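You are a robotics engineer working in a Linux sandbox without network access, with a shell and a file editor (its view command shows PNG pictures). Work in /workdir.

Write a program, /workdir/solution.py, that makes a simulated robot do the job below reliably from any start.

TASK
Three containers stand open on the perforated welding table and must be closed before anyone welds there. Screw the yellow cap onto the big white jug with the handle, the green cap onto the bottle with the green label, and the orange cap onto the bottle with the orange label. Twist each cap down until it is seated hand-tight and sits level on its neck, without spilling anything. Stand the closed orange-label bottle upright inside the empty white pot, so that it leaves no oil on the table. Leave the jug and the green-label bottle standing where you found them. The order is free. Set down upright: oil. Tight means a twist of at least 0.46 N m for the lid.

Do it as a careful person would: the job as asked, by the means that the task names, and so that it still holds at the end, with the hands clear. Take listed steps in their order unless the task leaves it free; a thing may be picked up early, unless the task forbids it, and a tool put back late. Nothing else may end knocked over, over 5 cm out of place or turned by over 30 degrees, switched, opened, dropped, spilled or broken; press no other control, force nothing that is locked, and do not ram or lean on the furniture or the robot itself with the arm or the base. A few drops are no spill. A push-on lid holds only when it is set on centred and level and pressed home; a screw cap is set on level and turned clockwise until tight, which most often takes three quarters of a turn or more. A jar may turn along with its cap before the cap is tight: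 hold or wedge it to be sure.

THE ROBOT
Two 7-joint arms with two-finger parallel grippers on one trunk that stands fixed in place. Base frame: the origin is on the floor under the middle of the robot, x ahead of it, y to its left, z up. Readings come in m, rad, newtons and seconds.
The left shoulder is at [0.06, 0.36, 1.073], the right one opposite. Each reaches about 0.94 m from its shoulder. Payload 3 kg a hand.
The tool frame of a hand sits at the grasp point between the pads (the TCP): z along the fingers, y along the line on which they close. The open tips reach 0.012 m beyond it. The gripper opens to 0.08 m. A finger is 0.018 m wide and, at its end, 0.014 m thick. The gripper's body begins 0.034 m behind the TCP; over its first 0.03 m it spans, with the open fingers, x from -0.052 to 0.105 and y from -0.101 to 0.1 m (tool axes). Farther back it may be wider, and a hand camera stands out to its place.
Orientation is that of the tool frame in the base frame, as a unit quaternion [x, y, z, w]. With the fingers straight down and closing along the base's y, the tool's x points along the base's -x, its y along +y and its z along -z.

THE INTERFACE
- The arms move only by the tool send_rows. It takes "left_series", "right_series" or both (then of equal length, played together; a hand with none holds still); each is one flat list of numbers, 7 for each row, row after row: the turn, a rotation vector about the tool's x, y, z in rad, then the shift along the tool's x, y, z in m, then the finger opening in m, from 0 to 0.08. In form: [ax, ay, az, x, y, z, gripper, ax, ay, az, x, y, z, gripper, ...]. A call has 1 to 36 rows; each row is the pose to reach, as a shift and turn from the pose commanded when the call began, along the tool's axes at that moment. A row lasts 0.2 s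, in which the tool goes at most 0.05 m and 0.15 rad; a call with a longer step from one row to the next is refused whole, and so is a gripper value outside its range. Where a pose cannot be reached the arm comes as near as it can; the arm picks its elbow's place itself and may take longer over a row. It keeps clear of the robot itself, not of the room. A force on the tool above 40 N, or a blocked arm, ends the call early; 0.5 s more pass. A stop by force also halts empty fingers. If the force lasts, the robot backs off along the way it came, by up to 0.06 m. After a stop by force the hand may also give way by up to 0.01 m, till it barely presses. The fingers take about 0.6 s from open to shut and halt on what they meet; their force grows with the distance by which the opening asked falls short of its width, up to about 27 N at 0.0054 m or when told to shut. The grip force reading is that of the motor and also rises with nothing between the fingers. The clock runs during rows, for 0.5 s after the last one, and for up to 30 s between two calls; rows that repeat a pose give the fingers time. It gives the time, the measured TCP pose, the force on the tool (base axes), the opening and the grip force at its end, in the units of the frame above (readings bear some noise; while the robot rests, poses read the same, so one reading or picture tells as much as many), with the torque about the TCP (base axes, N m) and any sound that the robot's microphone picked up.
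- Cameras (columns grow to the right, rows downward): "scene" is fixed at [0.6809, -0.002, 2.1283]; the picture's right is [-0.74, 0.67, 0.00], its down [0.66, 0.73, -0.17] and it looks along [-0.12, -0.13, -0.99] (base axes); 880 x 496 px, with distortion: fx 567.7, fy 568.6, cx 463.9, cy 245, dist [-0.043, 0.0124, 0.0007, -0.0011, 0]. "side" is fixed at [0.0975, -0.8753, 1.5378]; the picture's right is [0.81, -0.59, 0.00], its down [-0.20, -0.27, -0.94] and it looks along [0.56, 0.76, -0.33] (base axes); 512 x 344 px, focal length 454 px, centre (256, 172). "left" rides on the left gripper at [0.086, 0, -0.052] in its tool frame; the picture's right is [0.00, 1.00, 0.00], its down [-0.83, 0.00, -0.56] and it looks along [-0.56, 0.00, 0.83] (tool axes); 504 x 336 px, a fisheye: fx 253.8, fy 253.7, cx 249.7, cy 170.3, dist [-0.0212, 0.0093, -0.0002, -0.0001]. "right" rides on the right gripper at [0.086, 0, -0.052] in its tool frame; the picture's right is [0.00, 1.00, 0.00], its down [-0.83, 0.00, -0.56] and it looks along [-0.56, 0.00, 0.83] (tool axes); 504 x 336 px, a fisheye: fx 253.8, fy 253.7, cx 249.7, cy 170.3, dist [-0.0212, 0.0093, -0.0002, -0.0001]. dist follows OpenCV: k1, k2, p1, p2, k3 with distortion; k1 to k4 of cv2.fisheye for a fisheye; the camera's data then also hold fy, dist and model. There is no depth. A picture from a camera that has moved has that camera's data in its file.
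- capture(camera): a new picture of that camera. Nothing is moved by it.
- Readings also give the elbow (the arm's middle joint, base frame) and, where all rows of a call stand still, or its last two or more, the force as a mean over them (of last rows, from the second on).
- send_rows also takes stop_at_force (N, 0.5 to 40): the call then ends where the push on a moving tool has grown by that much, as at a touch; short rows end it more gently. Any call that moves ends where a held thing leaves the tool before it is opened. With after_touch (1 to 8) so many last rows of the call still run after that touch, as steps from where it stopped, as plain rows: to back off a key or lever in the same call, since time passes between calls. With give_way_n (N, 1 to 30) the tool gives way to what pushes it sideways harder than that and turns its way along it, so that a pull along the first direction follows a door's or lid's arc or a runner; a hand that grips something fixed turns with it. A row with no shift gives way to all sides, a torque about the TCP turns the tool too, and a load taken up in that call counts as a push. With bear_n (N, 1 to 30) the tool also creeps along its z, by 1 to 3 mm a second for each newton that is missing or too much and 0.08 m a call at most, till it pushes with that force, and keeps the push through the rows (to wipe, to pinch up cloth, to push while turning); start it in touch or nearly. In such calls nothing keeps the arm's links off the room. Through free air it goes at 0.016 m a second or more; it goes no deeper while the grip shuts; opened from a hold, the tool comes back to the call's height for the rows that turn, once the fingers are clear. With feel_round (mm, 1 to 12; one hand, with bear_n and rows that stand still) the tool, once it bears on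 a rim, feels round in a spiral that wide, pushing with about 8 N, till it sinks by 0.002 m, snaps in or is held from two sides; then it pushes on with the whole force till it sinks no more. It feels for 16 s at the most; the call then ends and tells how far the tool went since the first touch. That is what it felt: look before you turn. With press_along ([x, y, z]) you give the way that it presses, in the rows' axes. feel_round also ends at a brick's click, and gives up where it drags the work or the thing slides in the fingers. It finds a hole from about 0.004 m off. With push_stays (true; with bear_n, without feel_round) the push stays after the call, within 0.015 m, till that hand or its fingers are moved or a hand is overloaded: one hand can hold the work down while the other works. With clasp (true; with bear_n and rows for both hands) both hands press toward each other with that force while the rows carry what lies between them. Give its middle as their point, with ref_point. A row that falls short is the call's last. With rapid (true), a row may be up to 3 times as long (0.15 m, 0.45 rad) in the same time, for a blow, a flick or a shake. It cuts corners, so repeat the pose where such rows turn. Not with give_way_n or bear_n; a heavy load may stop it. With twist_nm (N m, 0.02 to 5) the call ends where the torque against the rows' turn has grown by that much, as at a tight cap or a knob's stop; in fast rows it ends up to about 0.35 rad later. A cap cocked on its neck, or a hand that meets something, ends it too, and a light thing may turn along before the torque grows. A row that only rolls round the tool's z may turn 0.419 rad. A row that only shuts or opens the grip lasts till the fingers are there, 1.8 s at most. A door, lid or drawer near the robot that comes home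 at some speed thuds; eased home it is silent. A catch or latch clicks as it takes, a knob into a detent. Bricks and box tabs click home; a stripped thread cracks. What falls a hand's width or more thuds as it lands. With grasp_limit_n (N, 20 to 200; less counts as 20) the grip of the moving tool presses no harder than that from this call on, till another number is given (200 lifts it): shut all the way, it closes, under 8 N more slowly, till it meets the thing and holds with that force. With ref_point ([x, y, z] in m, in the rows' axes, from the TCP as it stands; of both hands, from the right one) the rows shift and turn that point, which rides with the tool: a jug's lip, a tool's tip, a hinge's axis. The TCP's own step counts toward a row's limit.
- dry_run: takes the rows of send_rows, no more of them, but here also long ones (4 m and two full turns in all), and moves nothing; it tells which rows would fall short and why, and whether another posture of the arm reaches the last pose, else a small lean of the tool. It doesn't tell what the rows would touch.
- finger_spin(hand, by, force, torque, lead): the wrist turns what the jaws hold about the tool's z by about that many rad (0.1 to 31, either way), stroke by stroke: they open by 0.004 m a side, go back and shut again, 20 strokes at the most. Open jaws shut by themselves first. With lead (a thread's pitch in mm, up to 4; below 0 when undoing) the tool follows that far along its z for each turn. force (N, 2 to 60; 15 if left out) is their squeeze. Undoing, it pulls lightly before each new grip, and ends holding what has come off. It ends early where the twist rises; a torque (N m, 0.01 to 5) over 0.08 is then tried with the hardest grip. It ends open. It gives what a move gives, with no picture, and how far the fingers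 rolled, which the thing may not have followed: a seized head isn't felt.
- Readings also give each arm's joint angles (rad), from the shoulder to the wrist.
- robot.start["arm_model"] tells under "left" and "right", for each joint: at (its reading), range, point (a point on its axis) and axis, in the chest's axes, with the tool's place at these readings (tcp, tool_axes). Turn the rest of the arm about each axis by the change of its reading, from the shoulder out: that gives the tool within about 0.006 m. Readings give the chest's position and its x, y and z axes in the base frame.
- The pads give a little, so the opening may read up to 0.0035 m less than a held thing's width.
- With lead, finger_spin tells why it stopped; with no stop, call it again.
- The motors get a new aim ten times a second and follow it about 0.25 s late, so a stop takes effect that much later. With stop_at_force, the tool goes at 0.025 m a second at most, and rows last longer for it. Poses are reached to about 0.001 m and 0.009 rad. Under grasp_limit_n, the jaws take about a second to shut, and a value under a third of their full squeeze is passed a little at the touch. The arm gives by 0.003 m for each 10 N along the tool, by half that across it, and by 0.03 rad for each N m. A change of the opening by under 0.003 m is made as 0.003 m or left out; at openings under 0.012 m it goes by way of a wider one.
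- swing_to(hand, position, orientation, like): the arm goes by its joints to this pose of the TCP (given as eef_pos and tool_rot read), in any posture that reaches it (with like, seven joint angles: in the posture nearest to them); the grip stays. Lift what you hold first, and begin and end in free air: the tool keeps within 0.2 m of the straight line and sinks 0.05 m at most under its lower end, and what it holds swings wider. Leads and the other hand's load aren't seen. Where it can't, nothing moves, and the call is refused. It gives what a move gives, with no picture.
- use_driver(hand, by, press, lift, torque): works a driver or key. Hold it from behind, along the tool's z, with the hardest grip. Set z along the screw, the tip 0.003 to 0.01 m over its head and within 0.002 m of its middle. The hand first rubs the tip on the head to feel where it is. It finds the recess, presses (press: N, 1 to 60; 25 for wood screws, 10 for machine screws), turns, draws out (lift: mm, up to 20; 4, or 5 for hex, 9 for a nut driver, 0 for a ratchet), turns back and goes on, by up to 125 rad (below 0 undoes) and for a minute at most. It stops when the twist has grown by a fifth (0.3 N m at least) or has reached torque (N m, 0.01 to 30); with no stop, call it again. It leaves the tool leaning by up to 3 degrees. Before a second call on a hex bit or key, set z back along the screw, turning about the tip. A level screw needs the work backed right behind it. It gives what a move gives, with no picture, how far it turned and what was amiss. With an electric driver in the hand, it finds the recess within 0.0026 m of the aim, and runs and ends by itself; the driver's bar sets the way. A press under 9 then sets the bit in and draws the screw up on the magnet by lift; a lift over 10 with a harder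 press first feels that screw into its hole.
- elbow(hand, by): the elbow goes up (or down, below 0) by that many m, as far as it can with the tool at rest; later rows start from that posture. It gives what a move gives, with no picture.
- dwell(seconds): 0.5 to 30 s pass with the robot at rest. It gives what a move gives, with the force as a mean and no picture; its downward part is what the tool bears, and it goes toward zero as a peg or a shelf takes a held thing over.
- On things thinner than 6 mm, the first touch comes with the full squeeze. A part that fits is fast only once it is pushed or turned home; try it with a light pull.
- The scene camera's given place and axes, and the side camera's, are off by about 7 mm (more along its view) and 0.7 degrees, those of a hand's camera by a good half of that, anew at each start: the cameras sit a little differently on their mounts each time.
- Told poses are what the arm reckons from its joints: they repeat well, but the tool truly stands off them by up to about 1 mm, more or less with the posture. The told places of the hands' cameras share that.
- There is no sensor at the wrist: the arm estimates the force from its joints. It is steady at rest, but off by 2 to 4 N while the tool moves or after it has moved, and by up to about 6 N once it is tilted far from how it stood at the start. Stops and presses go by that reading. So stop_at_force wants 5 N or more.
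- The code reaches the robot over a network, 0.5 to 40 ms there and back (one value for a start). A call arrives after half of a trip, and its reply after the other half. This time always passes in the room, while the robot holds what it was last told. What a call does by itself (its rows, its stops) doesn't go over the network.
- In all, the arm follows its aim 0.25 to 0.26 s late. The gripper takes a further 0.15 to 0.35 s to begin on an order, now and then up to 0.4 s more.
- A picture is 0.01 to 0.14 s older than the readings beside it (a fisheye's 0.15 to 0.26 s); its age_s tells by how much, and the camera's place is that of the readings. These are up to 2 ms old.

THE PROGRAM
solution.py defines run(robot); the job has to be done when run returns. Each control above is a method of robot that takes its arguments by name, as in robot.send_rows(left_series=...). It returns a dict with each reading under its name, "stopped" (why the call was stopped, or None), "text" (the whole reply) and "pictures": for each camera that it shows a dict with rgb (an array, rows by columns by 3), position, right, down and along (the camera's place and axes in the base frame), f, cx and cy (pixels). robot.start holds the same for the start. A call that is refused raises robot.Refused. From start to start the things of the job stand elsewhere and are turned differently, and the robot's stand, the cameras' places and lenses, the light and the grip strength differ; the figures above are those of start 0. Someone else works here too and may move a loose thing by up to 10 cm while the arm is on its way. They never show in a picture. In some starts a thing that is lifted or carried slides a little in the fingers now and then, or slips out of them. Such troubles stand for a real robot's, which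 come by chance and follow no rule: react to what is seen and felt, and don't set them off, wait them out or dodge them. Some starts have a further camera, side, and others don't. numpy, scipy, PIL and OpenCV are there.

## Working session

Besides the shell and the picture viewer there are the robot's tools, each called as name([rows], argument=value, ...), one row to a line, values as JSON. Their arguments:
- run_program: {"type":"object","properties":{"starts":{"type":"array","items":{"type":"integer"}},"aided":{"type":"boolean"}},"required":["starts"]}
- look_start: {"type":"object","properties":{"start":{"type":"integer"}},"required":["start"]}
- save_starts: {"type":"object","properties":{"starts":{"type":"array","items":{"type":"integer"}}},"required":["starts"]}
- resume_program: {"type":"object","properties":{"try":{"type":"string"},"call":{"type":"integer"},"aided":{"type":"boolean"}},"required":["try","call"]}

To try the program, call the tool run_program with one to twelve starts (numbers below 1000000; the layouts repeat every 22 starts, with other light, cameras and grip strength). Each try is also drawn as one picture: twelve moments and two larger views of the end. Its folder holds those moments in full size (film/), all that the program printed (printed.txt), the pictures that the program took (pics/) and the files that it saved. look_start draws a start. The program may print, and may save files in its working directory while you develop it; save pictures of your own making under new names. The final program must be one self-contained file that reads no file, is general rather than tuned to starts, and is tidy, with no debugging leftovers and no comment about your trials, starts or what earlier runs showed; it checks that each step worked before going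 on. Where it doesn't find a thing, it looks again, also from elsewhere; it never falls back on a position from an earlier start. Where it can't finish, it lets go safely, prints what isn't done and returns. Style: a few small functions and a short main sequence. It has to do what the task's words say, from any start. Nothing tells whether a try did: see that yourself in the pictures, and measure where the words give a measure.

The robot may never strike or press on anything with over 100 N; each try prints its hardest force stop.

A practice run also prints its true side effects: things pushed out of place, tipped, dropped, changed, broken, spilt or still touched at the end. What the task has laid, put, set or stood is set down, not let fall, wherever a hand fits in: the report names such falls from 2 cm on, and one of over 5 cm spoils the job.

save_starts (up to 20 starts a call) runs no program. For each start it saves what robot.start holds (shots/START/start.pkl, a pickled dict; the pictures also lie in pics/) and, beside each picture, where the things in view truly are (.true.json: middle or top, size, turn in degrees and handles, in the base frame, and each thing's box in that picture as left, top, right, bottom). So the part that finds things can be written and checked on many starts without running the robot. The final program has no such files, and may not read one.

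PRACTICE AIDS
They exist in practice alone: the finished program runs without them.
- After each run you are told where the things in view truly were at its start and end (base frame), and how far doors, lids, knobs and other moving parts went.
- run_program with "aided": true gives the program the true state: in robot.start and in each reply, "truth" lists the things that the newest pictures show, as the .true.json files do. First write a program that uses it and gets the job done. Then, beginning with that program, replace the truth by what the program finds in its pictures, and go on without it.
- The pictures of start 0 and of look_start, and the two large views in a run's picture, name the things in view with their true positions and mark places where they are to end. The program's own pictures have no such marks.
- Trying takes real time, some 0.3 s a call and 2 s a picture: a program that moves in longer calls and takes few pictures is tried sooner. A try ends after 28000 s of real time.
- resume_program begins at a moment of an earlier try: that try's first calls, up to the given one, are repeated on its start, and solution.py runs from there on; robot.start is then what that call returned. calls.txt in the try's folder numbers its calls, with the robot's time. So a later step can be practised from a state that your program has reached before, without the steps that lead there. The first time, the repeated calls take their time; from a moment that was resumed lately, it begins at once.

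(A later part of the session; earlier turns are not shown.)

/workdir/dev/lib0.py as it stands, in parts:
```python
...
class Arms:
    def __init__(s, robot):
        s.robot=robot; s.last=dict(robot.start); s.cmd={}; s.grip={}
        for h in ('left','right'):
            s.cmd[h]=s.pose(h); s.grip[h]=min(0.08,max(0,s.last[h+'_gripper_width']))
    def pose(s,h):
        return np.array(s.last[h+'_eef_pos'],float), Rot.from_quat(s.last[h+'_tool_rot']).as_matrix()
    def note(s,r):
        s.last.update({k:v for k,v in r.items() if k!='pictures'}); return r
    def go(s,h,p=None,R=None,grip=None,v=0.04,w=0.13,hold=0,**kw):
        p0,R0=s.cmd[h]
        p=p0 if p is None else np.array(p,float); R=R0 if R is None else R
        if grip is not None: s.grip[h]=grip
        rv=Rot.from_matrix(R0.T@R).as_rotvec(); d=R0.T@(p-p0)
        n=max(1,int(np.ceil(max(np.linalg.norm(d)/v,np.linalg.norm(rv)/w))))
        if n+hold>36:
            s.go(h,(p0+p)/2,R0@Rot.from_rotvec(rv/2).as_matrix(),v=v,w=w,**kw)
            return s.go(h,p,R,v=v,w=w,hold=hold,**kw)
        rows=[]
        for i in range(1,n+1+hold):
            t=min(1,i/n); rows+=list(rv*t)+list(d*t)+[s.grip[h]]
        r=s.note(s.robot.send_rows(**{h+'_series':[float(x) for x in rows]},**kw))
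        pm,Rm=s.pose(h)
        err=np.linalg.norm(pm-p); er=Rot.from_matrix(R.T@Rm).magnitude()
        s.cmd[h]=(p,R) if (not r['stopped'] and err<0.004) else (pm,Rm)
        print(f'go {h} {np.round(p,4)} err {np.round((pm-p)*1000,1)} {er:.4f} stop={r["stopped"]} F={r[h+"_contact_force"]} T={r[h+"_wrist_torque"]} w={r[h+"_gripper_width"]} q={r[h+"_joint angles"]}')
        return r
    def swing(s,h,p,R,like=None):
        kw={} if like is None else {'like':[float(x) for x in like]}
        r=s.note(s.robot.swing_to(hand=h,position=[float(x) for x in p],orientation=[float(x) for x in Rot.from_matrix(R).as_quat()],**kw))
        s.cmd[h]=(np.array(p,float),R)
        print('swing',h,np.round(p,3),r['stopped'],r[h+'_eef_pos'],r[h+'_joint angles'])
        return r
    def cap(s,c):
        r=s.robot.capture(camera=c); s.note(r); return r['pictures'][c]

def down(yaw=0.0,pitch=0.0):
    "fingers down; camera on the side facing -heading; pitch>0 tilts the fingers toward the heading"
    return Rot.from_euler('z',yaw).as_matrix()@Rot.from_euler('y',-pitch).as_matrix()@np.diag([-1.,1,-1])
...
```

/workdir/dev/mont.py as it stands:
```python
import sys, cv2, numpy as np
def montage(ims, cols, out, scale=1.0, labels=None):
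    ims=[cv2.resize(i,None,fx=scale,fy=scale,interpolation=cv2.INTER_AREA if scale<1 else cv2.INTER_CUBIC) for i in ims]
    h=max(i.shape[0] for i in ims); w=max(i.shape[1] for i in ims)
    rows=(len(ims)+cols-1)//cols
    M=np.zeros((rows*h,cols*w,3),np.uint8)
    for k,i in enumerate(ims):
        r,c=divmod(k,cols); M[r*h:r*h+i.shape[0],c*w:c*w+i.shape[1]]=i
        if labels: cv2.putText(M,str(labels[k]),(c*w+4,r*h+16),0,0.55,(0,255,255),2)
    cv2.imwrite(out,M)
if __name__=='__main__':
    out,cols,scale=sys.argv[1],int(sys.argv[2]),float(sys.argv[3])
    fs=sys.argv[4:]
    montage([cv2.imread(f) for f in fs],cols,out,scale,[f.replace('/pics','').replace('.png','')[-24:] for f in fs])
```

```bash
cd /workdir; grep -v -E '^(right_|chest|left_elbow|left_joint|left_tool|time_s|$)' runs/004_start0/printed.txt | cut -c1-230 | head -62; ls runs/004_start0/pics/*.png | head -30
```

```text
go left [0.55 0.   1.2 ] err [-0.3  0.1  0.3] 0.0020 stop=None F=[-0.1, 0.4, 0.4] T=[-0.03, -0.08, -0.03] w=0.0599 q=[0.499, 0.152, 0.147, 1.545, -0.023, 1.445, 0.447]
go left [0.55 0.   0.99] err [0.1 0.2 0.4] 0.0020 stop=None F=[-0.2, 0.3, 2.5] T=[-0.01, -0.06, -0.05] w=0.0599 q=[0.494, 0.264, 0.148, 1.943, -0.047, 0.939, 0.464]
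go left [0.55  0.    0.955] err [0.4 0.3 0. ] 0.0003 stop=None F=[-0.3, 1.1, 1.8] T=[-0.04, -0.03, -0.06] w=0.0599 q=[0.496, 0.312, 0.145, 1.97, -0.059, 0.864, 0.471]
go left [0.55  0.    0.955] err [ 0.4  0.5 -0.2] 0.0020 stop=None F=[-0.7, 0.8, 1.2] T=[0.01, -0.09, -0.04] w=0.0367 q=[0.496, 0.311, 0.145, 1.97, -0.059, 0.862, 0.471]
left_eef_pos: [0.5504, 0.0005, 0.9548]
left_contact_force: [-0.7, 0.8, 1.2]
left_mean force: [-0.62, 0.84, 1.4]
left_wrist_torque: [0.01, -0.09, -0.04]
left_gripper_width: 0.0367
left_grasp_force: 26.8
left joints allow a turn about the tool's z of: [4.712, -1.745]
go left [0.545 0.    1.18 ] err [0.1 0.7 0.2] 0.0003 stop=None F=[1.0, -0.8, -1.1] T=[0.04, 0.11, -0.12] w=0.0367 q=[0.483, 0.131, 0.166, 1.623, -0.023, 1.388, 0.452]
go left [ 0.649 -0.023  1.175] err [ 0.1  0.5 -0.3] 0.0044 stop=None F=[-0.6, -0.8, 0.8] T=[0.11, -0.03, -0.07] w=0.0367 q=[0.578, 0.524, -0.003, 1.063, 0.002, 1.557, 1.972]
    above [('cool', [0.649, -0.023, 1.039], -102.0, 0), ('lid', [0.649, -0.023, 1.168], 1.0, 0)]
go left [ 0.649 -0.023  1.158] err [0.2 0.2 0.1] 0.0038 stop=None F=[-0.2, 1.6, 1.5] T=[-0.19, -0.03, 0.01] w=0.0367 q=[0.579, 0.508, -0.005, 1.131, 0.003, 1.503, 1.979]
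    near [('cool', [0.649, -0.023, 1.039], -102.0, 0), ('lid', [0.649, -0.023, 1.151], 2.0, 0)]
go left [ 0.649 -0.023  1.13 ] err [-0.4  0.  13.3] 0.0038 stop=stopped in row 10 (left hand): the force on the tool changed by as much as was asked; the commanded pose now lies on the row's line, as far along as the tool got F=[-
left_eef_pos: [0.6486, -0.023, 1.1433]
left_contact_force: [-1.0, -2.1, 2.6]
left_wrist_torque: [0.15, -0.05, 0.03]
left_gripper_width: 0.0367
left_grasp_force: 27.0
left joints allow a turn about the tool's z of: [5.934, -0.175]
stopped in row 10 (left hand): the force on the tool changed by as much as was asked; the commanded pose now lies on the row's line, as far along as the tool got
    touch [('cool', [0.649, -0.023, 1.039], -102.0, 0), ('lid', [0.649, -0.023, 1.137], 2.0, 0)]
go left [ 0.6486 -0.023   1.1433] err [-0.1  0.1  0.1] 0.0024 stop=None F=[-1.4, -3.6, 9.2] T=[0.3, 0.12, 0.0] w=0.0367 q=[0.579, 0.501, -0.005, 1.182, 0.003, 1.461, 1.979]
left_eef_pos: [0.6485, -0.0229, 1.1434]
left_contact_force: [-1.4, -3.6, 9.2]
left_mean force: [-0.79, -2.96, 8.15]
left_wrist_torque: [0.3, 0.12, 0.0]
left_gripper_width: 0.0367
left_grasp_force: 27.0
left joints allow a turn about the tool's z of: [5.934, -0.175]
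    bear [('cool', [0.649, -0.023, 1.039], -102.0, 0), ('lid', [0.649, -0.023, 1.137], 2.0, 0)]
go left [ 0.6486 -0.023   1.1433] err [-0.3  0.2 -0.1] 0.0046 stop=None F=[0.0, -1.0, 9.4] T=[0.02, 0.02, 0.05] w=0.0367 q=[0.546, 0.499, 0.042, 1.183, -0.017, 1.461, 1.642]
    turn0 [('cool', [0.649, -0.023, 1.039], -102.0, 0), ('lid', [0.649, -0.023, 1.136], -18.0, 0)]
go left [ 0.6483 -0.0228  1.1432] err [-0.1  0.  -0.2] 0.0042 stop=None F=[1.2, -0.3, 9.0] T=[0.03, 0.15, -0.05] w=0.0367 q=[0.515, 0.499, 0.087, 1.185, -0.042, 1.459, 1.302]
    turn1 [('cool', [0.649, -0.023, 1.039], -102.0, 0), ('lid', [0.648, -0.023, 1.136], -39.0, 0)]
go left [ 0.6482 -0.0228  1.143 ] err [ 0.6 -0.3 -0.4] 0.0064 stop=None F=[2.1, -0.1, 7.1] T=[0.03, 0.35, -0.07] w=0.0367 q=[0.487, 0.506, 0.133, 1.178, -0.07, 1.464, 0.965]
    turn2 [('cool', [0.649, -0.023, 1.039], -102.0, 0), ('lid', [0.649, -0.023, 1.136], -58.0, 0)]
go left [ 0.6488 -0.0231  1.1426] err [-0.1  0.1 -0.2] 0.0059 stop=None F=[0.1, -0.9, 10.9] T=[-0.01, 0.06, 0.05] w=0.0367 q=[0.454, 0.503, 0.178, 1.189, -0.091, 1.456, 0.628]
    turn3 [('cool', [0.649, -0.023, 1.039], -103.0, 0), ('lid', [0.649, -0.023, 1.136], -78.0, 0)]
go left [ 0.6487 -0.023   1.1424] err [ 0.1 -0.5 -0.3] 0.0091 stop=None F=[-0.7, -0.7, 9.3] T=[-0.08, 0.21, -0.08] w=0.0365 q=[0.419, 0.506, 0.227, 1.189, -0.108, 1.456, 0.283]
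    turn4 [('cool', [0.649, -0.023, 1.039], -103.0, 0), ('lid', [0.649, -0.023, 1.135], -98.0, 0)]
go left [ 0.6488 -0.0235  1.1421] err [-0.1  0.2 -0.2] 0.0053 stop=None F=[0.5, -1.2, 10.4] T=[-0.15, 0.03, -0.04] w=0.0365 q=[0.384, 0.51, 0.276, 1.19, -0.127, 1.456, -0.058]
, 1.0]]
    turn5 [('cool', [0.649, -0.023, 1.039], -103.0, 0), ('lid', [0.649, -0.023, 1.135], -118.0, 0)]
go left [ 0.6487 -0.0233  1.1419] err [-0.2  0.2 -0.2] 0.0013 stop=None F=[1.5, -2.5, 10.3] T=[-0.14, 0.5, 0.04] w=0.0367 q=[0.351, 0.513, 0.323, 1.192, -0.15, 1.456, -0.396]
    turn6 [('cool', [0.649, -0.023, 1.039], -104.0, 0), ('lid', [0.649, -0.023, 1.135], -139.0, 0)]
go left [ 0.6485 -0.0231  1.1417] err [-0.3 -0.1 -0.1] 0.0066 stop=None F=[-0.4, -1.5, 9.1] T=[-0.09, 0.4, 0.07] w=0.0367 q=[0.321, 0.524, 0.37, 1.185, -0.175, 1.466, -0.731]
    turn7 [('cool', [0.649, -0.023, 1.039], -104.0, 0), ('lid', [0.648, -0.023, 1.135], -159.0, 0)]
go left [ 0.6482 -0.0232  1.1416] err [ 0.   0.1 -0.2] 0.0084 stop=None F=[0.7, -0.4, 9.4] T=[-0.01, 0.64, 0.0] w=0.0367 q=[0.293, 0.534, 0.415, 1.176, -0.204, 1.478, -1.066]
, 1.0]]
    turn8 [('cool', [0.649, -0.023, 1.039], -104.0, 0), ('lid', [0.648, -0.023, 1.135], -180.0, 0)]
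go left [ 0.6482 -0.0231  1.1414] err [-0.2  0.9 -0.1] 0.0027 stop=None F=[-1.6, -0.6, 6.5] T=[0.21, 0.42, -0.01] w=0.0367 q=[0.26, 0.539, 0.464, 1.18, -0.229, 1.48, -1.407]
    turn9 [('cool', [0.649, -0.022, 1.039], -104.0, 0), ('lid', [0.648, -0.022, 1.134], 160.0, 1)]
go left [ 0.648  -0.0222  1.1413] err [ 0.1 -0.8 -0.3] 0.0103 stop=None F=[0.2, -0.5, 11.9] T=[0.39, 0.55, 0.02] w=0.0367 q=[0.234, 0.55, 0.51, 1.176, -0.264, 1.485, -1.738]
    turn10 [('cool', [0.649, -0.023, 1.039], -104.0, 0), ('lid', [0.649, -0.022, 1.134], 140.0, 0)]
go left [ 0.6481 -0.023   1.141 ] err [ 0.   0.1 -0.2] 0.0073 stop=None F=[-0.3, 0.4, 10.1] T=[0.45, 0.17, -0.11] w=0.0367 q=[0.201, 0.555, 0.559, 1.183, -0.293, 1.484, -2.079]
    turn11 [('cool', [0.649, -0.023, 1.039], -104.0, 0), ('lid', [0.649, -0.022, 1.134], 119.0, 0)]
go left [ 0.6481 -0.0229  1.1408] err [ 1.5  1.8 -0.2] 0.0035 stop=None F=[-0.1, 2.9, 9.1] T=[0.31, -0.06, -0.05] w=0.0367 q=[0.168, 0.565, 0.607, 1.183, -0.323, 1.484, -2.417]
, 1.0]]
runs/004_start0/pics/000_left.png
runs/004_start0/pics/000_right.png
runs/004_start0/pics/000_scene.png
runs/004_start0/pics/000_side.png
runs/004_start0/pics/005_left.png
runs/004_start0/pics/007_left.png
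runs/004_start0/pics/011_left.png
runs/004_start0/pics/013_left.png
runs/004_start0/pics/016_left.png
runs/004_start0/pics/018_left.png
runs/004_start0/pics/020_left.png
runs/004_start0/pics/022_left.png
runs/004_start0/pics/025_left.png
runs/004_start0/pics/027_left.png
runs/004_start0/pics/029_left.png
runs/004_start0/pics/031_left.png
runs/004_start0/pics/034_left.png
runs/004_start0/pics/036_left.png
runs/004_start0/pics/038_left.png
runs/004_start0/pics/040_left.png
runs/004_start0/pics/043_left.png
runs/004_start0/pics/045_left.png
runs/004_start0/pics/047_left.png
runs/004_start0/pics/049_left.png
runs/004_start0/pics/053_left.png
```

```bash
cd /workdir; tail -22 runs/004_start0/calls.txt | tr '\n' ';'; python3 dev/mont.py dev/m1.png 3 1.2 runs/004_start0/pics/{005,007,011,013,016,053}_left.png
cat > dev/e3.py <<'E'
def show(A,tag,names=('lid','coolant concentrate bottle'),cam='left'):
    r=A.robot.capture(camera=cam)
    print('   ',tag,[(t['name'][:4],t.get('centre'),t['yaw'],t.get('tilt')) for t in r.get('truth',[]) if t['name'] in names and t.get('centre',[0,0,0])[2]>1.0])
def run(robot):
    A=Arms(robot)
    h='left'
    A.note(robot.dwell(seconds=0.5)); A.cmd[h]=A.pose(h)
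    A.go(h,grip=0.05); 
    p,R=A.cmd[h]
    A.go(h,p,R@Rot.from_rotvec([0,0,-2.5]).as_matrix(),w=0.4)
    A.go(h,grip=0.0); show(A,'regrip')
    for bear,tw in ((10,0.1),(10,0.2),(10,0.3),(30,0.2),(30,0.3),(30,0.4),(30,0.5),(30,0.6)):
        A.go(h,hold=4,bear_n=bear,push_stays=True)
        A.cmd[h]=A.pose(h)
        p,R=A.cmd[h]
        r=A.go(h,p,R@Rot.from_rotvec([0,0,0.4]).as_matrix(),w=0.03,bear_n=bear,twist_nm=tw)
        A.cmd[h]=A.pose(h)
        print(bear,tw,'turned',Rot.from_matrix(R.T@A.cmd[h][1]).as_rotvec()[2])
        show(A,'turn')
    A.go(h,grip=0.06)
E
cat > dev/fix.py <<'E'
import re
s=open('dev/lib0.py').read()
s=s.replace("s.robot=robot; s.last=dict(robot.start);","s.robot=robot; s.last=dict(robot.start)\n        if 'left_eef_pos' not in s.last: s.last.update(robot.dwell(seconds=0.5))\n       ")
s=s.replace('stop={r["stopped"]}','stop={(r["stopped"] or "")[:70]}').replace(' q={r[h+"_joint angles"]}','')
open('dev/lib0.py','w').write(s)
E
python3 dev/fix.py; cat dev/lib0.py dev/e3.py > solution.py; python3 -c "import ast;ast.parse(open('solution.py').read())"
```

```text
25 33.5 s capture;26 35.0 s send_rows;27 35.0 s capture;28 36.6 s send_rows;29 36.6 s capture;30 38.2 s send_rows;31 38.2 s capture;32 39.8 s send_rows;33 39.8 s capture;34 41.5 s send_rows;35 41.6 s capture;36 43.3 s send_rows;37 43.3 s capture;38 44.9 s send_rows;39 44.9 s capture;40 46.7 s send_rows;41 46.7 s capture;42 48.2 s send_rows;43 48.3 s capture;44 49.9 s send_rows;45 50.8 s send_rows;46 50.8 s capture;
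```

View /workdir/dev/m1.png

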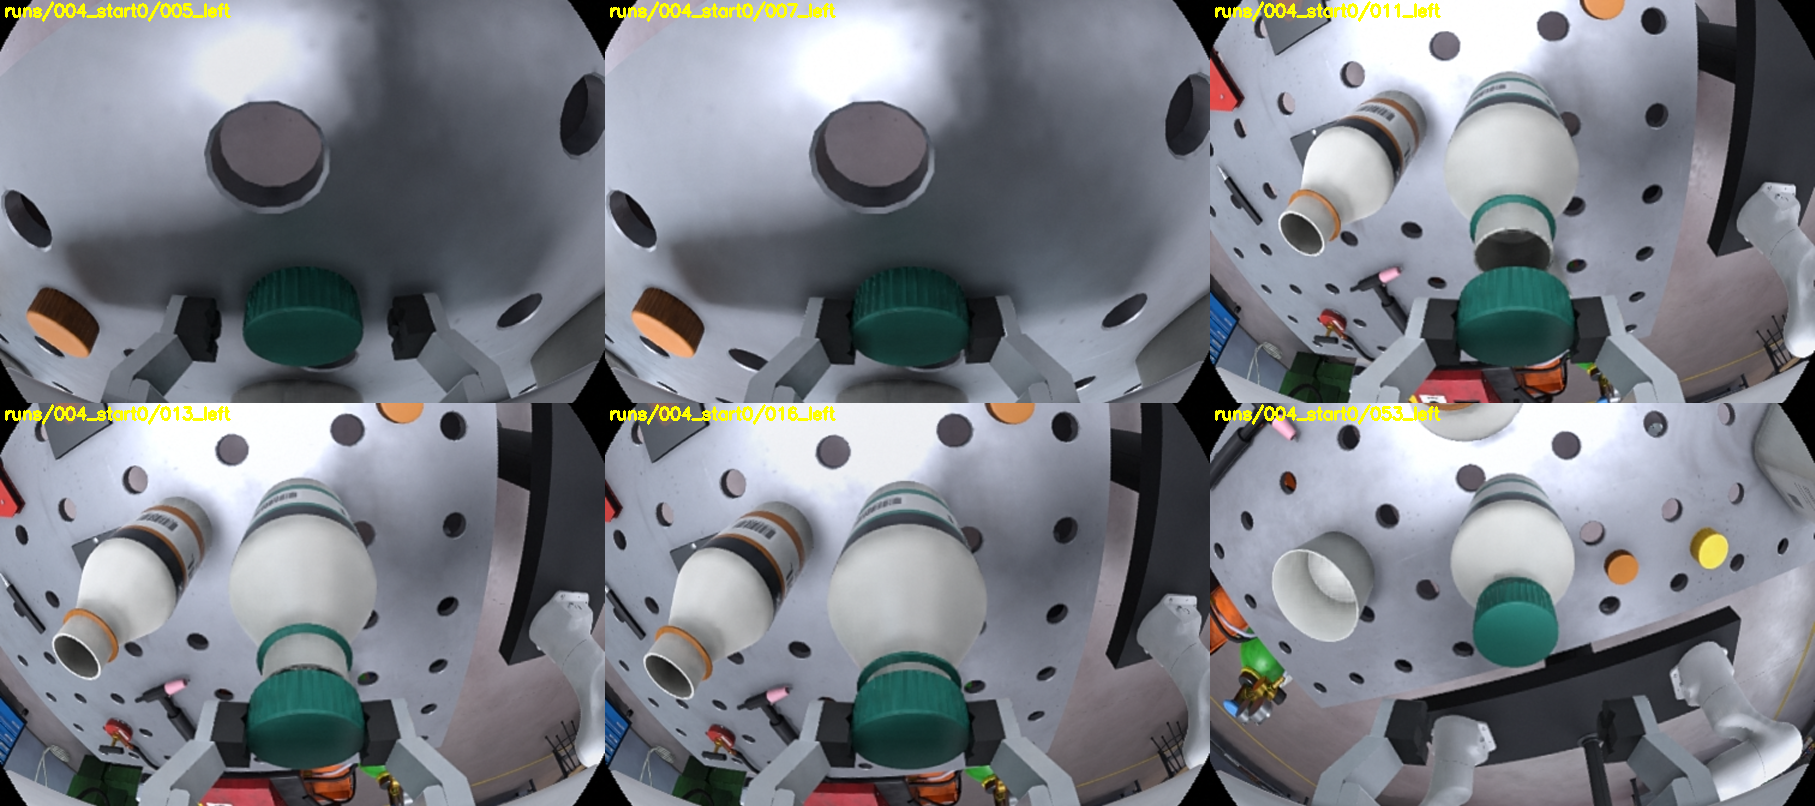

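resume_program(try="runs/004_start0", call=39, aided=true)

```text
start 0: the program ran to its end; ended at 94 s after 30 calls; force stops 0; side effects: concentrate/cap is still touched; picture: runs/005_start0/film.png
truly, at the start (base frame, m): grease remover jug middle [0.629, -0.417, 1.074], turned 46.0 degrees; coolant concentrate bottle middle [0.649, -0.023, 1.039], turned -102.0 degrees; gear oil bottle middle [0.766, -0.036, 1.029], turned -153.0 degrees; drip pot top [0.667, 0.196, 0.944], turned -113.0 degrees; lid middle [0.55, 0.0, 0.948], turned -90.0 degrees
truly, at the end (base frame, m): grease remover jug middle [0.629, -0.417, 1.074], turned 46.0 degrees; coolant concentrate bottle middle [0.654, -0.033, 1.04], turned 128.0 degrees; gear oil bottle middle [0.766, -0.036, 1.029], turned -153.0 degrees; drip pot top [0.667, 0.196, 0.944], turned -113.0 degrees; lid middle [0.656, -0.037, 1.135], turned -20.0 degrees; lid middle [0.55, -0.12, 0.948], turned -90.0 degrees; drip pot middle [0.667, 0.196, 0.975], turned -113.0 degrees; tacked weld coupon middle [0.866, 0.002, 0.943], turned -90.0 degrees; lid middle [0.54, -0.24, 0.951], turned -90.0 degrees; steel plate middle [0.846, -0.228, 0.944], turned -86.0 degrees; tig torch middle [0.884, 0.246, 0.952], turned -90.0 degrees; welding magnet middle [1.008, -0.167, 0.948], turned -70.0 degrees
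9], -128.0, 0), ('lid', [0.649, -0.024, 1.134], 90.0, 0)]
go left [ 0.6489 -0.0241  1.136 ] err [0. 0. 0.] 0.0000 stop= F=[0.7, 0.3, 9.4] T=[-0.1, 0.15, 0.05] w=0.037
go left [ 0.6489 -0.0241  1.136 ] err [-0.1  0.1 -0.1] 0.0045 stop= F=[0.0, -1.4, 8.0] T=[0.1, 0.08, -0.05] w=0.037
10 0.3 turned 0.39805144582525814
    turn [('cool', [0.649, -0.024, 1.039], -151.0, 0), ('lid', [0.649, -0.024, 1.134], 67.0, 0)]
go left [ 0.6488 -0.024   1.1359] err [ 0.1  0.  -0.2] 0.0102 stop= F=[-1.5, 0.4, 30.0] T=[0.17, 0.27, -0.07] w=0.037
go left [ 0.6489 -0.024   1.1357] err [ 1.4 -0.5  0.2] 0.3795 stop=stopped in row 3 (left hand): the torque grew by the amount asked; the F=[0.6, -0.5, 1.4] T=[-0.01, 0.13, -0.14] w=0.037
30 0.2 turned 0.020526851417237188
    turn [('cool', [0.65, -0.024, 1.039], -149.0, 0), ('lid', [0.65, -0.024, 1.134], 66.0, 0)]
go left [ 0.6503 -0.0245  1.1359] err [ 0.5  0.1 -0.3] 0.0089 stop= F=[3.9, -0.3, 30.0] T=[0.09, 0.54, -0.03] w=0.037
go left [ 0.6508 -0.0244  1.1356] err [-1.6 -2.7 -0.4] 0.0577 stop=stopped in row 13 (left hand): the torque grew by the amount asked; th F=[0.4, 1.6, 2.3] T=[-0.16, 0.11, -0.05] w=0.0373
30 0.3 turned 0.34274497200122156
    turn [('cool', [0.649, -0.027, 1.039], -165.0, 0), ('lid', [0.649, -0.027, 1.134], 47.0, 0)]
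go left [ 0.6492 -0.0271  1.1352] err [ 0.2  0.1 -0.2] 0.0062 stop= F=[1.2, 2.3, 28.7] T=[-0.01, 0.43, -0.11] w=0.0373
go left [ 0.6494 -0.027   1.135 ] err [ 0.1 -0.7 -1.4] 0.0125 stop= F=[-1.7, 0.8, 29.0] T=[-0.04, 0.23, 0.17] w=0.0375
30 0.4 turned 0.3894415874748146
    turn [('cool', [0.65, -0.027, 1.039], 174.0, 0), ('lid', [0.65, -0.027, 1.134], 26.0, 0)]
go left [ 0.6495 -0.0277  1.1336] err [ 0.   0.  -0.1] 0.0063 stop= F=[-3.6, 2.2, 29.0] T=[-0.18, 0.09, 0.16] w=0.0375
go left [ 0.6495 -0.0277  1.1335] err [ 0.3 -0.1 -1. ] 0.0074 stop= F=[-0.7, 0.7, 27.2] T=[-0.27, 0.05, 0.09] w=0.0375
30 0.5 turned 0.4026549128666119
    turn [('cool', [0.65, -0.027, 1.039], 151.0, 0), ('lid', [0.65, -0.027, 1.134], 3.0, 0)]
go left [ 0.6498 -0.0278  1.1325] err [0. 0. 0.] 0.0026 stop= F=[-0.7, 0.2, 29.0] T=[-0.28, 0.01, 0.17] w=0.0375
go left [ 0.6498 -0.0278  1.1325] err [ 1.  -0.1 -0.3] 0.0100 stop= F=[-1.5, 0.6, 28.3] T=[-0.43, -0.07, 0.17] w=0.0375
30 0.6 turned 0.3947306927156692
    turn [('cool', [0.651, -0.028, 1.039], 128.0, 0), ('lid', [0.651, -0.028, 1.134], -20.0, 0)]
go left [ 0.6508 -0.0279  1.1322] err [ 0.7  0.3 -0.1] 0.0020 stop= F=[-0.5, 1.0, -0.5] T=[-0.11, -0.07, -0.13] w=0.0602
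```

```bash
cd /workdir; ls . dev runs; head -c 1500 runs/005_start0/printed.txt; cat > dev/kin.py <<'E'
import numpy as np, pickle
from scipy.spatial.transform import Rotation as Rot
for s in (0,5):
  d=pickle.load(open(f'shots/{s}/start.pkl','rb'))
  for h in ('left','right'):
    m=d['arm_model'][h]
    P=np.array(m['point']);Ax=np.array(m['axis']);q=np.array(m['at'])
    R=np.eye(3);t=np.zeros(3)
    print(h)
    for i in range(7):
        print(np.round(R@P[i]+t,4),np.round(R@Ax[i],3))
        Ri=Rot.from_rotvec(-q[i]*Ax[i]/np.linalg.norm(Ax[i])).as_matrix()
        t=R@(P[i]-Ri@P[i])+t; R=R@Ri
    print(np.round(R@np.array(m['tcp'])+t,4),np.round(R@np.array(m['tool_axes']).T,3).tolist())
E
python3 dev/kin.py | head -20
```

```text
.:
dev
pics
runs
shots
solution.py
start0

dev:
e1.py
e2.py
e3.py
fix.py
lib0.py
m1.png
m2.png
mont.py
tab.py

runs:
003_start0
004_start0
005_start0
go left [ 0.648  -0.023   1.1408] err [-0.2  0.1  0.1] 0.0028 stop= F=[0.4, 0.7, 0.7] T=[-0.06, 0.02, -0.05] w=0.0497
go left [ 0.648  -0.023   1.1408] err [ 1.2  0.4 -4.5] 0.0137 stop= F=[-0.3, -0.5, 0.5] T=[0.07, -0.08, -0.15] w=0.0497
go left [ 0.6492 -0.0226  1.1363] err [-0.2 -0.5  0. ] 0.0028 stop= F=[-2.0, -0.3, 0.7] T=[0.14, -0.2, -0.08] w=0.0373
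    regrip [('cool', [0.649, -0.023, 1.039], -104.0, 0), ('lid', [0.649, -0.023, 1.134], 119.0, 0)]
go left [ 0.6492 -0.0226  1.1363] err [-0.1 -0.5  0. ] 0.0045 stop= F=[-1.8, -0.5, 10.2] T=[0.17, -0.13, -0.06] w=0.0373
go left [ 0.6491 -0.0231  1.1363] err [-0.6 -0.7 -0.2] 0.3089 stop=stopped in row 4 (left hand): the torque grew by the amount asked; the F=[1.9, 0.0, 1.1] T=[0.03, 0.27, -0.09] w=0.037
10 0.1 turned 0.09107526376403124
    turn [('cool', [0.649, -0.024, 1.039], -107.0, 0), ('lid', [0.649, -0.024, 1.134], 113.0, 0)]
go left [ 0.6485 -0.0238  1.1361] err [0. 0. 0.] 0.0028 stop= F=[2.4, 0.4, 9.5] T=[0.07, 0.32, -0.07] w=0.037
go left [ 0.6485 -0.0238  1.1361] err [ 0.4 -0.3 -0.1] 0.0035 stop= F=[1.4, -0.3, 9.0] T=[-0.1, 0.13, 0.05] w=0.037
10 0.2 turned 0.4017900332856328
    turn [('cool', [0.649, -0.024, 1.039], -128.0, 0), ('lid', [0.649, -0.024, 1.134], 90.0, 0)]
go left [ 0.6489 -0.0241  1.136 ] err [0. 0. 0.] 0.0000 stop= F=[0.7, 0.3, 9.4] T=[-0.1, 0.15, 0.05] w=0.037
go left [ 0.6489 -0.0241  1.136 ] err [-0.1  0.1 -0.1] 0.0045 stop= F=[0.0, -1.4, 8.0] T=[0.1, 0.08, -0.05] w=0.037
10 0.3 turned 0.3980514left
[0.06 0.36 0.  ] [ 0.  0. -1.]
[0.06 0.36 0.  ] [-0.  1.  0.]
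[0.0599 0.3599 0.316 ] [ 0. -0. -1.]
[0.1424 0.36   0.316 ] [-0.  1. -0.]
[0.0599 0.36   0.7   ] [ 0. -0. -1.]
[0.0599 0.36   0.7   ] [-0.  1.  0.]
[-0.0282  0.36    0.807 ] [ 0. -0. -1.]
[-0.0282  0.3601  0.907 ] [[1.0, 0.0, -0.0], [-0.0, 1.0, 0.0], [0.0, -0.0, 1.0]]
right
[ 0.06 -0.36  0.  ] [0. 0. 1.]
[ 0.06 -0.36  0.  ] [-0.  1.  0.]
[ 0.06  -0.36   0.316] [-0. -0.  1.]
[ 0.1425 -0.36    0.3159] [-0.  1.  0.]
[ 0.06   -0.3599  0.6999] [ 0. -0.  1.]
[ 0.06   -0.3599  0.6999] [-0.  1.  0.]
[-0.0281 -0.36    0.8069] [0. 0. 1.]
[-0.0281 -0.36    0.9069] [[1.0, -0.0, 0.0], [0.0, 1.0, 0.0], [-0.0, -0.0, 1.0]]
left
[0.06 0.36 0.  ] [ 0.  0. -1.]
```

```bash
cd /workdir; cat > dev/e4.py <<'E'
def look(pos,target,up=(0,0,1)):
    "tool pose that puts the camera at pos looking at target"
    a=np.array(target,float)-pos; a/=np.linalg.norm(a)
    d=np.array(up,float); d=d-a*(d@a); d/=np.linalg.norm(d)   # picture's down = world up (natural wrist)
    r=np.cross(d,a)
    C=np.array([[0,1,0],[-0.8264,0,-0.5631],[-0.5631,0,0.8264]]).T
    R=np.stack([r,d,a],1)@C.T
    return np.array(pos)-R@[0.086,0,-0.052],R
def run(robot):
    A=Arms(robot)
    A.go('left',[0.45,0.1,1.35],down(-0.0))
    # right camera looks along +y at the left hand
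    p,R=look(np.array([0.45,-0.22,1.42]),[0.45,0.1,1.42])
    A.swing('right',p,R); A.cap('right')
    A.go('left',[0.45,0.1,1.35],down(1.57)); A.cap('right')
    A.go('left',[0.45,0.1,1.35],down(-1.57)); A.cap('right')
    A.go('left',[0.45,0.1,1.35],down(0),grip=0.037); A.cap('right')
    A.go('left',[0.4,0.35,1.35],down(0),grip=0.08)
    for pos,tg in (([0.55,-0.17,1.12],[0.649,-0.023,1.08]),([0.66,-0.19,1.11],[0.766,-0.036,1.07])):
        p,R=look(np.array(pos),tg)
        try:
            A.swing('right',p+[0,0,0.15],R); A.go('right',p,R,stop_at_force=8); A.cap('right'); A.go('right',p+[0,0,0.2],R)
        except robot.Refused as e: print(e)
    p,R=look(np.array([0.45,-0.25,1.22]),[0.629,-0.417,1.18])
    A.swing('right',p+[0,0,0.15],R); A.go('right',p,R,stop_at_force=8); A.cap('right')
E
cat dev/lib0.py dev/e4.py > solution.py
```

```text
(no output)
```

run_program(starts=[0], aided=true)

```text
start 0: the program ran to its end; ended at 48 s after 21 calls; force stops 0; side effects: none; picture: runs/006_start0/film.png
truly, at the start (base frame, m): grease remover jug middle [0.629, -0.417, 1.074], turned 46.0 degrees; coolant concentrate bottle middle [0.649, -0.023, 1.039], turned -102.0 degrees; gear oil bottle middle [0.766, -0.036, 1.029], turned -153.0 degrees; drip pot top [0.667, 0.196, 0.944], turned -113.0 degrees; lid middle [0.55, 0.0, 0.948], turned -90.0 degrees
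truly, at the end (base frame, m): grease remover jug middle [0.629, -0.417, 1.074], turned 46.0 degrees; coolant concentrate bottle middle [0.649, -0.023, 1.039], turned -102.0 degrees; gear oil bottle middle [0.766, -0.036, 1.029], turned -153.0 degrees; drip pot top [0.667, 0.196, 0.944], turned -113.0 degrees; lid middle [0.54, -0.24, 0.951], turned -90.0 degrees; lid middle [0.55, -0.12, 0.948], turned -90.0 degrees; lid middle [0.55, 0.0, 0.948], turned -90.0 degrees; steel wire brush middle [0.804, -0.483, 0.959], turned -82.0 degrees
go left [0.45 0.1  1.35] err [-0.2  0.   0. ] 0.0035 stop= F=[-0.6, -0.7, 2.8] T=[0.01, -0.1, -0.03] w=0.0799
swing right [ 0.45  -0.129  1.462] None [0.4501, -0.1284, 1.4617] [0.328, -0.408, -0.115, 1.763, 0.894, 1.522, -1.272]
go left [0.45 0.1  1.35] err [ 0.  -0.5  0.4] 0.0029 stop= F=[0.5, 0.1, 0.0] T=[0.02, 0.04, -0.1] w=0.0799
go left [0.45 0.1  1.35] err [0.1 0.3 0.2] 0.0041 stop= F=[-0.9, 1.0, 0.5] T=[-0.09, -0.12, -0.03] w=0.0799
go left [0.45 0.1  1.35] err [-0.1  0.3  0. ] 0.0020 stop= F=[-1.6, -0.2, -0.1] T=[0.01, -0.06, -0.11] w=0.0367
go left [0.4  0.35 1.35] err [-0.6  0.  -0.4] 0.0000 stop= F=[0.4, -0.4, 1.0] T=[0.04, 0.03, -0.04] w=0.0799
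swing right [ 0.605 -0.088  1.291] None [0.6049, -0.0884, 1.2902] [0.243, -0.18, 0.131, 1.948, 0.602, 0.805, -0.899]
go right [ 0.6049 -0.0884  1.1406] err [ 0.2 -0.6 -0.1] 0.0045 stop= F=[-0.7, 0.2, -0.2] T=[-0.07, 0.17, 0.15] w=0.0799
go right [ 0.6049 -0.0884  1.3406] err [-0.1 -0.7  0.1] 0.0010 stop= F=[0.3, 0.3, -1.5] T=[-0.14, 0.02, 0.26] w=0.0799
swing right [ 0.716 -0.109  1.282] None [0.7156, -0.1091, 1.2823] [0.206, 0.131, 0.082, 1.6, 0.592, 0.867, -0.946]
go right [ 0.7156 -0.1092  1.1317] err [-0.  -0.  -0.1] 0.0033 stop= F=[-0.8, 0.9, -0.3] T=[-0.24, -0.01, 0.27] w=0.0799
go right [ 0.7156 -0.1092  1.3317] err [-0.3  0.2 -0.1] 0.0051 stop= F=[-0.2, -0.3, -2.6] T=[-0.02, -0.07, 0.14] w=0.0799
swing right [ 0.521 -0.316  1.397] None [0.5213, -0.3166, 1.397] [0.253, -0.489, 0.068, 1.953, -0.686, 1.295, 1.134]
go right [ 0.5209 -0.3161  1.2465] err [-0.3 -0.3 -0. ] 0.0057 stop= F=[-1.0, 1.1, -0.2] T=[0.05, -0.05, 0.31] w=0.0799
```

```bash
cd /workdir; ls runs/006_start0/pics/*.png | xargs -n1 basename | tr '\n' ' '; cat > dev/cam.py <<'E'
import json, cv2, numpy as np
def load(png):
    c=json.load(open(png[:-4]+'.json')); c['rgb']=cv2.imread(png)[:,:,::-1].copy()
    for k in ('position','right','down','along'): c[k]=np.array(c[k],float)
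    return c
def project(c,P):
    d=np.asarray(P,float)-c['position']; x,y,z=d@c['right'],d@c['down'],d@c['along']
    k=c.get('dist',[0]*5)
    if c.get('model')=='fisheye':
        r=np.hypot(x,y)+1e-12; th=np.arctan2(r,z); t2=th*th
        s=th*(1+t2*(k[0]+t2*(k[1]+t2*(k[2]+t2*k[3]))))/r; u,v=x*s,y*s
    else:
        x,y=x/z,y/z; r2=x*x+y*y; g=1+r2*(k[0]+r2*(k[1]+r2*k[4]))
        u=x*g+2*k[2]*x*y+k[3]*(r2+2*x*x); v=y*g+k[2]*(r2+2*y*y)+2*k[3]*x*y
    return np.stack([u*c['f']+c['cx'],v*c.get('fy',c['f'])+c['cy']],-1)
def plane(c,o,eu,ev,ur,vr,res,grid=0.01):
    u=np.arange(ur[0],ur[1],res); v=np.arange(vr[1],vr[0],-res)
    P=np.array(o)+u[None,:,None]*np.array(eu)+v[:,None,None]*np.array(ev)
    uv=project(c,P).astype(np.float32)
    im=cv2.remap(np.ascontiguousarray(c['rgb'][:,:,::-1]),uv[...,0],uv[...,1],cv2.INTER_CUBIC)
    if grid:
        ov=im.copy()
        for a in np.arange(np.ceil(ur[0]/grid),ur[1]/grid):
            x=int(round((a*grid-ur[0])/res)); cv2.line(ov,(x,0),(x,im.shape[0]),(0,0,255),1)
        for a in np.arange(np.ceil(vr[0]/grid),vr[1]/grid):
            y=int(round((vr[1]-a*grid)/res)); cv2.line(ov,(0,y),(im.shape[1],y),(0,0,255),1)
        im=cv2.addWeighted(im,0.75,ov,0.25,0)
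        for a in np.arange(np.ceil(ur[0]/grid),ur[1]/grid):
            if a%2==0: cv2.putText(im,str(int(a*grid*1000)),(int((a*grid-ur[0])/res)-8,im.shape[0]-4),0,0.35,(0,255,255),1)
        for a in np.arange(np.ceil(vr[0]/grid),vr[1]/grid):
            if a%2==0: cv2.putText(im,str(int(a*grid*1000)),(0,int((vr[1]-a*grid)/res)+3),0,0.35,(0,255,255),1)
    return im
E
cat > dev/v1.py <<'E'
import sys,glob; sys.path.insert(0,'dev')
from cam import *; from mont import montage
fs=sorted(glob.glob('runs/006_start0/pics/0*right.png'))[1:]
ims=[plane(load(f),[0.45,0.1,1.35],[-1,0,0],[0,0,1],(-0.14,0.14),(-0.03,0.3),0.0005) for f in fs[:4]]
montage(ims[:3],3,'dev/m1.png')
ims=[]
for f,o in zip(fs[4:],([0.649,-0.023,0.94],[0.766,-0.036,0.94],[0.629,-0.417,0.94])):
    c=load(f); d=np.array(o)-c['position']; d[2]=0; d/=np.linalg.norm(d)
    ims.append(plane(c,o,[d[1],-d[0],0],[0,0,1],(-0.07,0.07),(-0.01,0.21),0.00028) if len(ims)<2 else plane(c,o,[d[1],-d[0],0],[0,0,1],(-0.12,0.12),(-0.01,0.3),0.0004))
montage(ims,3,'dev/m2.png')
E
python3 dev/v1.py
```

```text
000_left.png 000_right.png 000_scene.png 000_side.png 003_right.png 006_right.png 009_right.png 011_right.png 017_right.png 022_right.png 028_right.png 
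```

View /workdir/dev/m1.png

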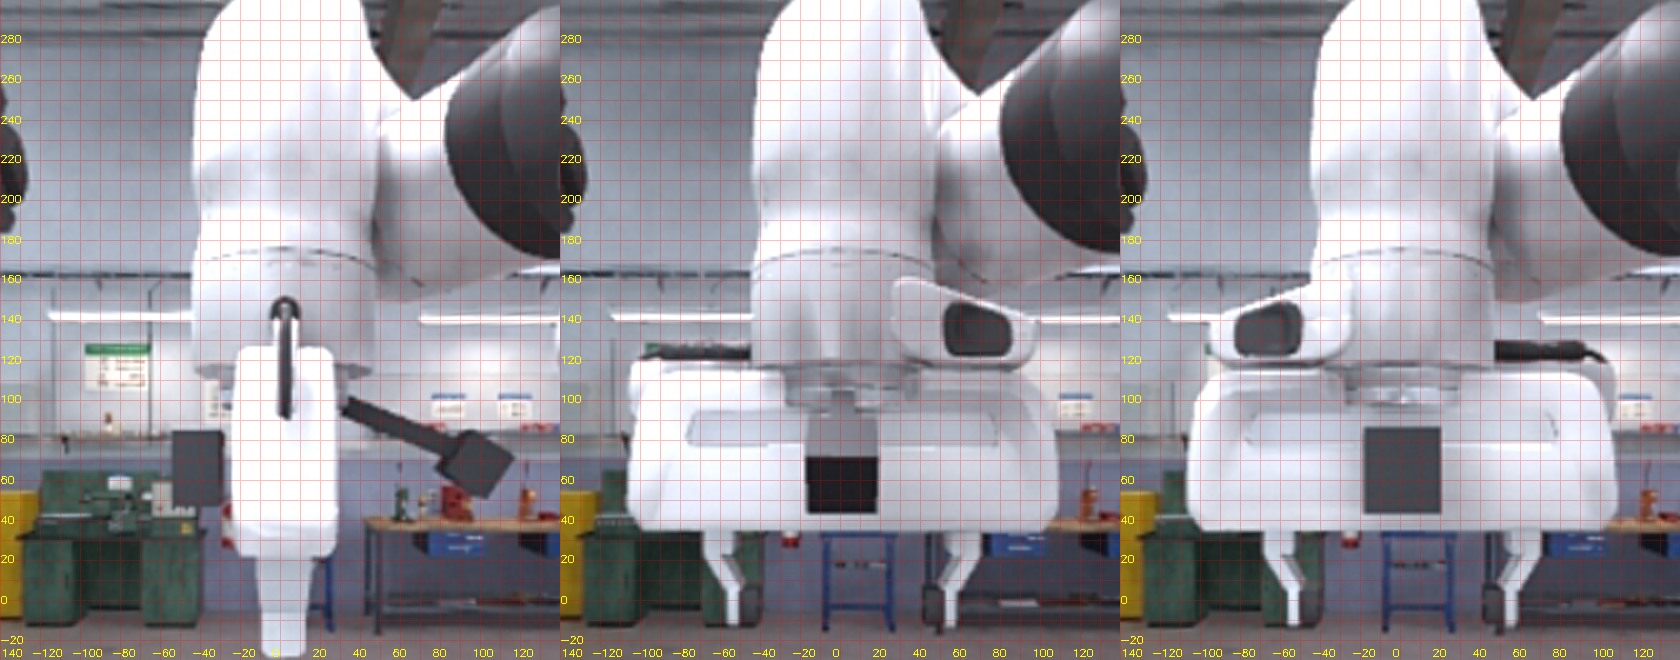

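View /workdir/dev/m2.png

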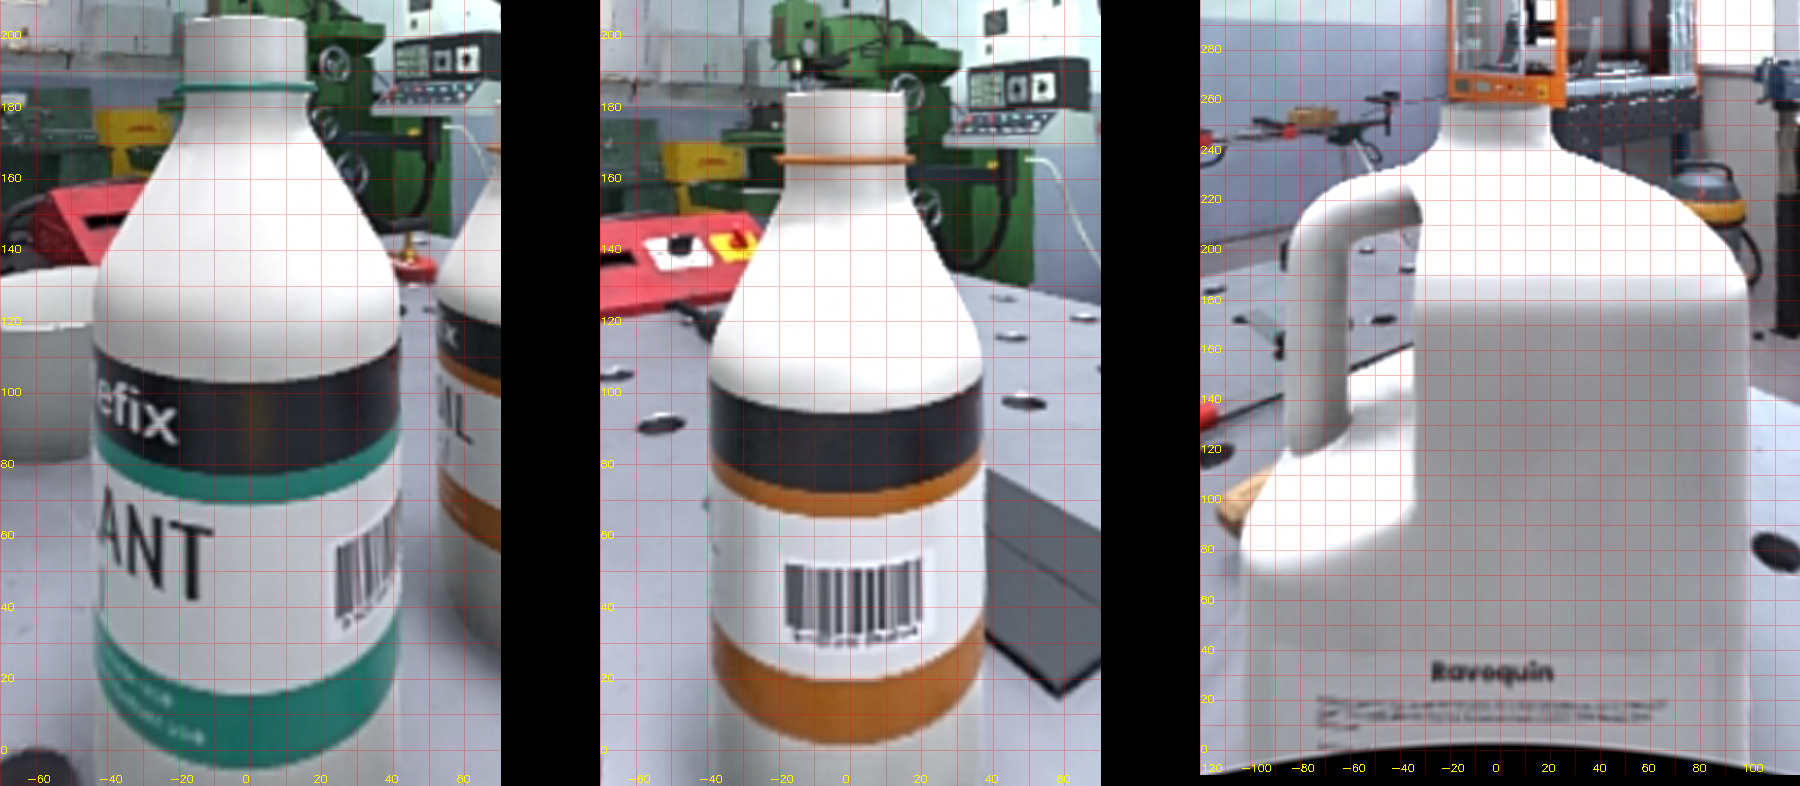

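```bash
cd /workdir; cat > dev/e5.py <<'E'
def show(A,tag,names=('lid','grease remover jug'),cam='right'):
    r=A.robot.capture(camera=cam)
    print('   ',tag,[(t['name'][:4],t.get('centre'),t['yaw'],t.get('tilt')) for t in r.get('truth',[]) if t['name'] in names and t.get('centre',[0,0,0])[2]>1.0])
def run(robot):
    A=Arms(robot)
    h='right'
    N=np.array([0.629,-0.417,0])
    for y in (1.57,-1.57,0):
        A.go(h,N+[0,0,1.29],down(y)); A.cap(h)
    A.go(h,[0.54,-0.24,1.3],down(0.3),grip=0.07)
    A.go(h,[0.54,-0.24,0.99],stop_at_force=8)
    A.go(h,[0.54,-0.24,0.960],v=0.01,stop_at_force=8)
    A.go(h,grip=0.0); A.cap(h)
    A.go(h,[0.54,-0.24,1.26],v=0.03)
    A.go(h,N+[0,0,1.26],down(1.6)); show(A,'above')
    r=A.go(h,N+[0,0,1.19],v=0.003,stop_at_force=6); show(A,'touch')
    for tw in (0.25,0.25,0.25,0.25,0.3,0.4,0.5,0.6,0.7,0.8,0.9):
        p,R=A.cmd[h]
        t=1.3 if tw==0.25 else 0.15
        r=A.go(h,p,R@Rot.from_rotvec([0,0,t]).as_matrix(),w=0.1 if t>1 else 0.02,bear_n=8,twist_nm=tw)
        A.cmd[h]=A.pose(h)
        print(tw,'turned',Rot.from_matrix(R.T@A.cmd[h][1]).as_rotvec()[2], r['right_joint angles'][6])
        show(A,'turn')
E
cat dev/lib0.py dev/e5.py > solution.py
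```

```text
(no output)
```

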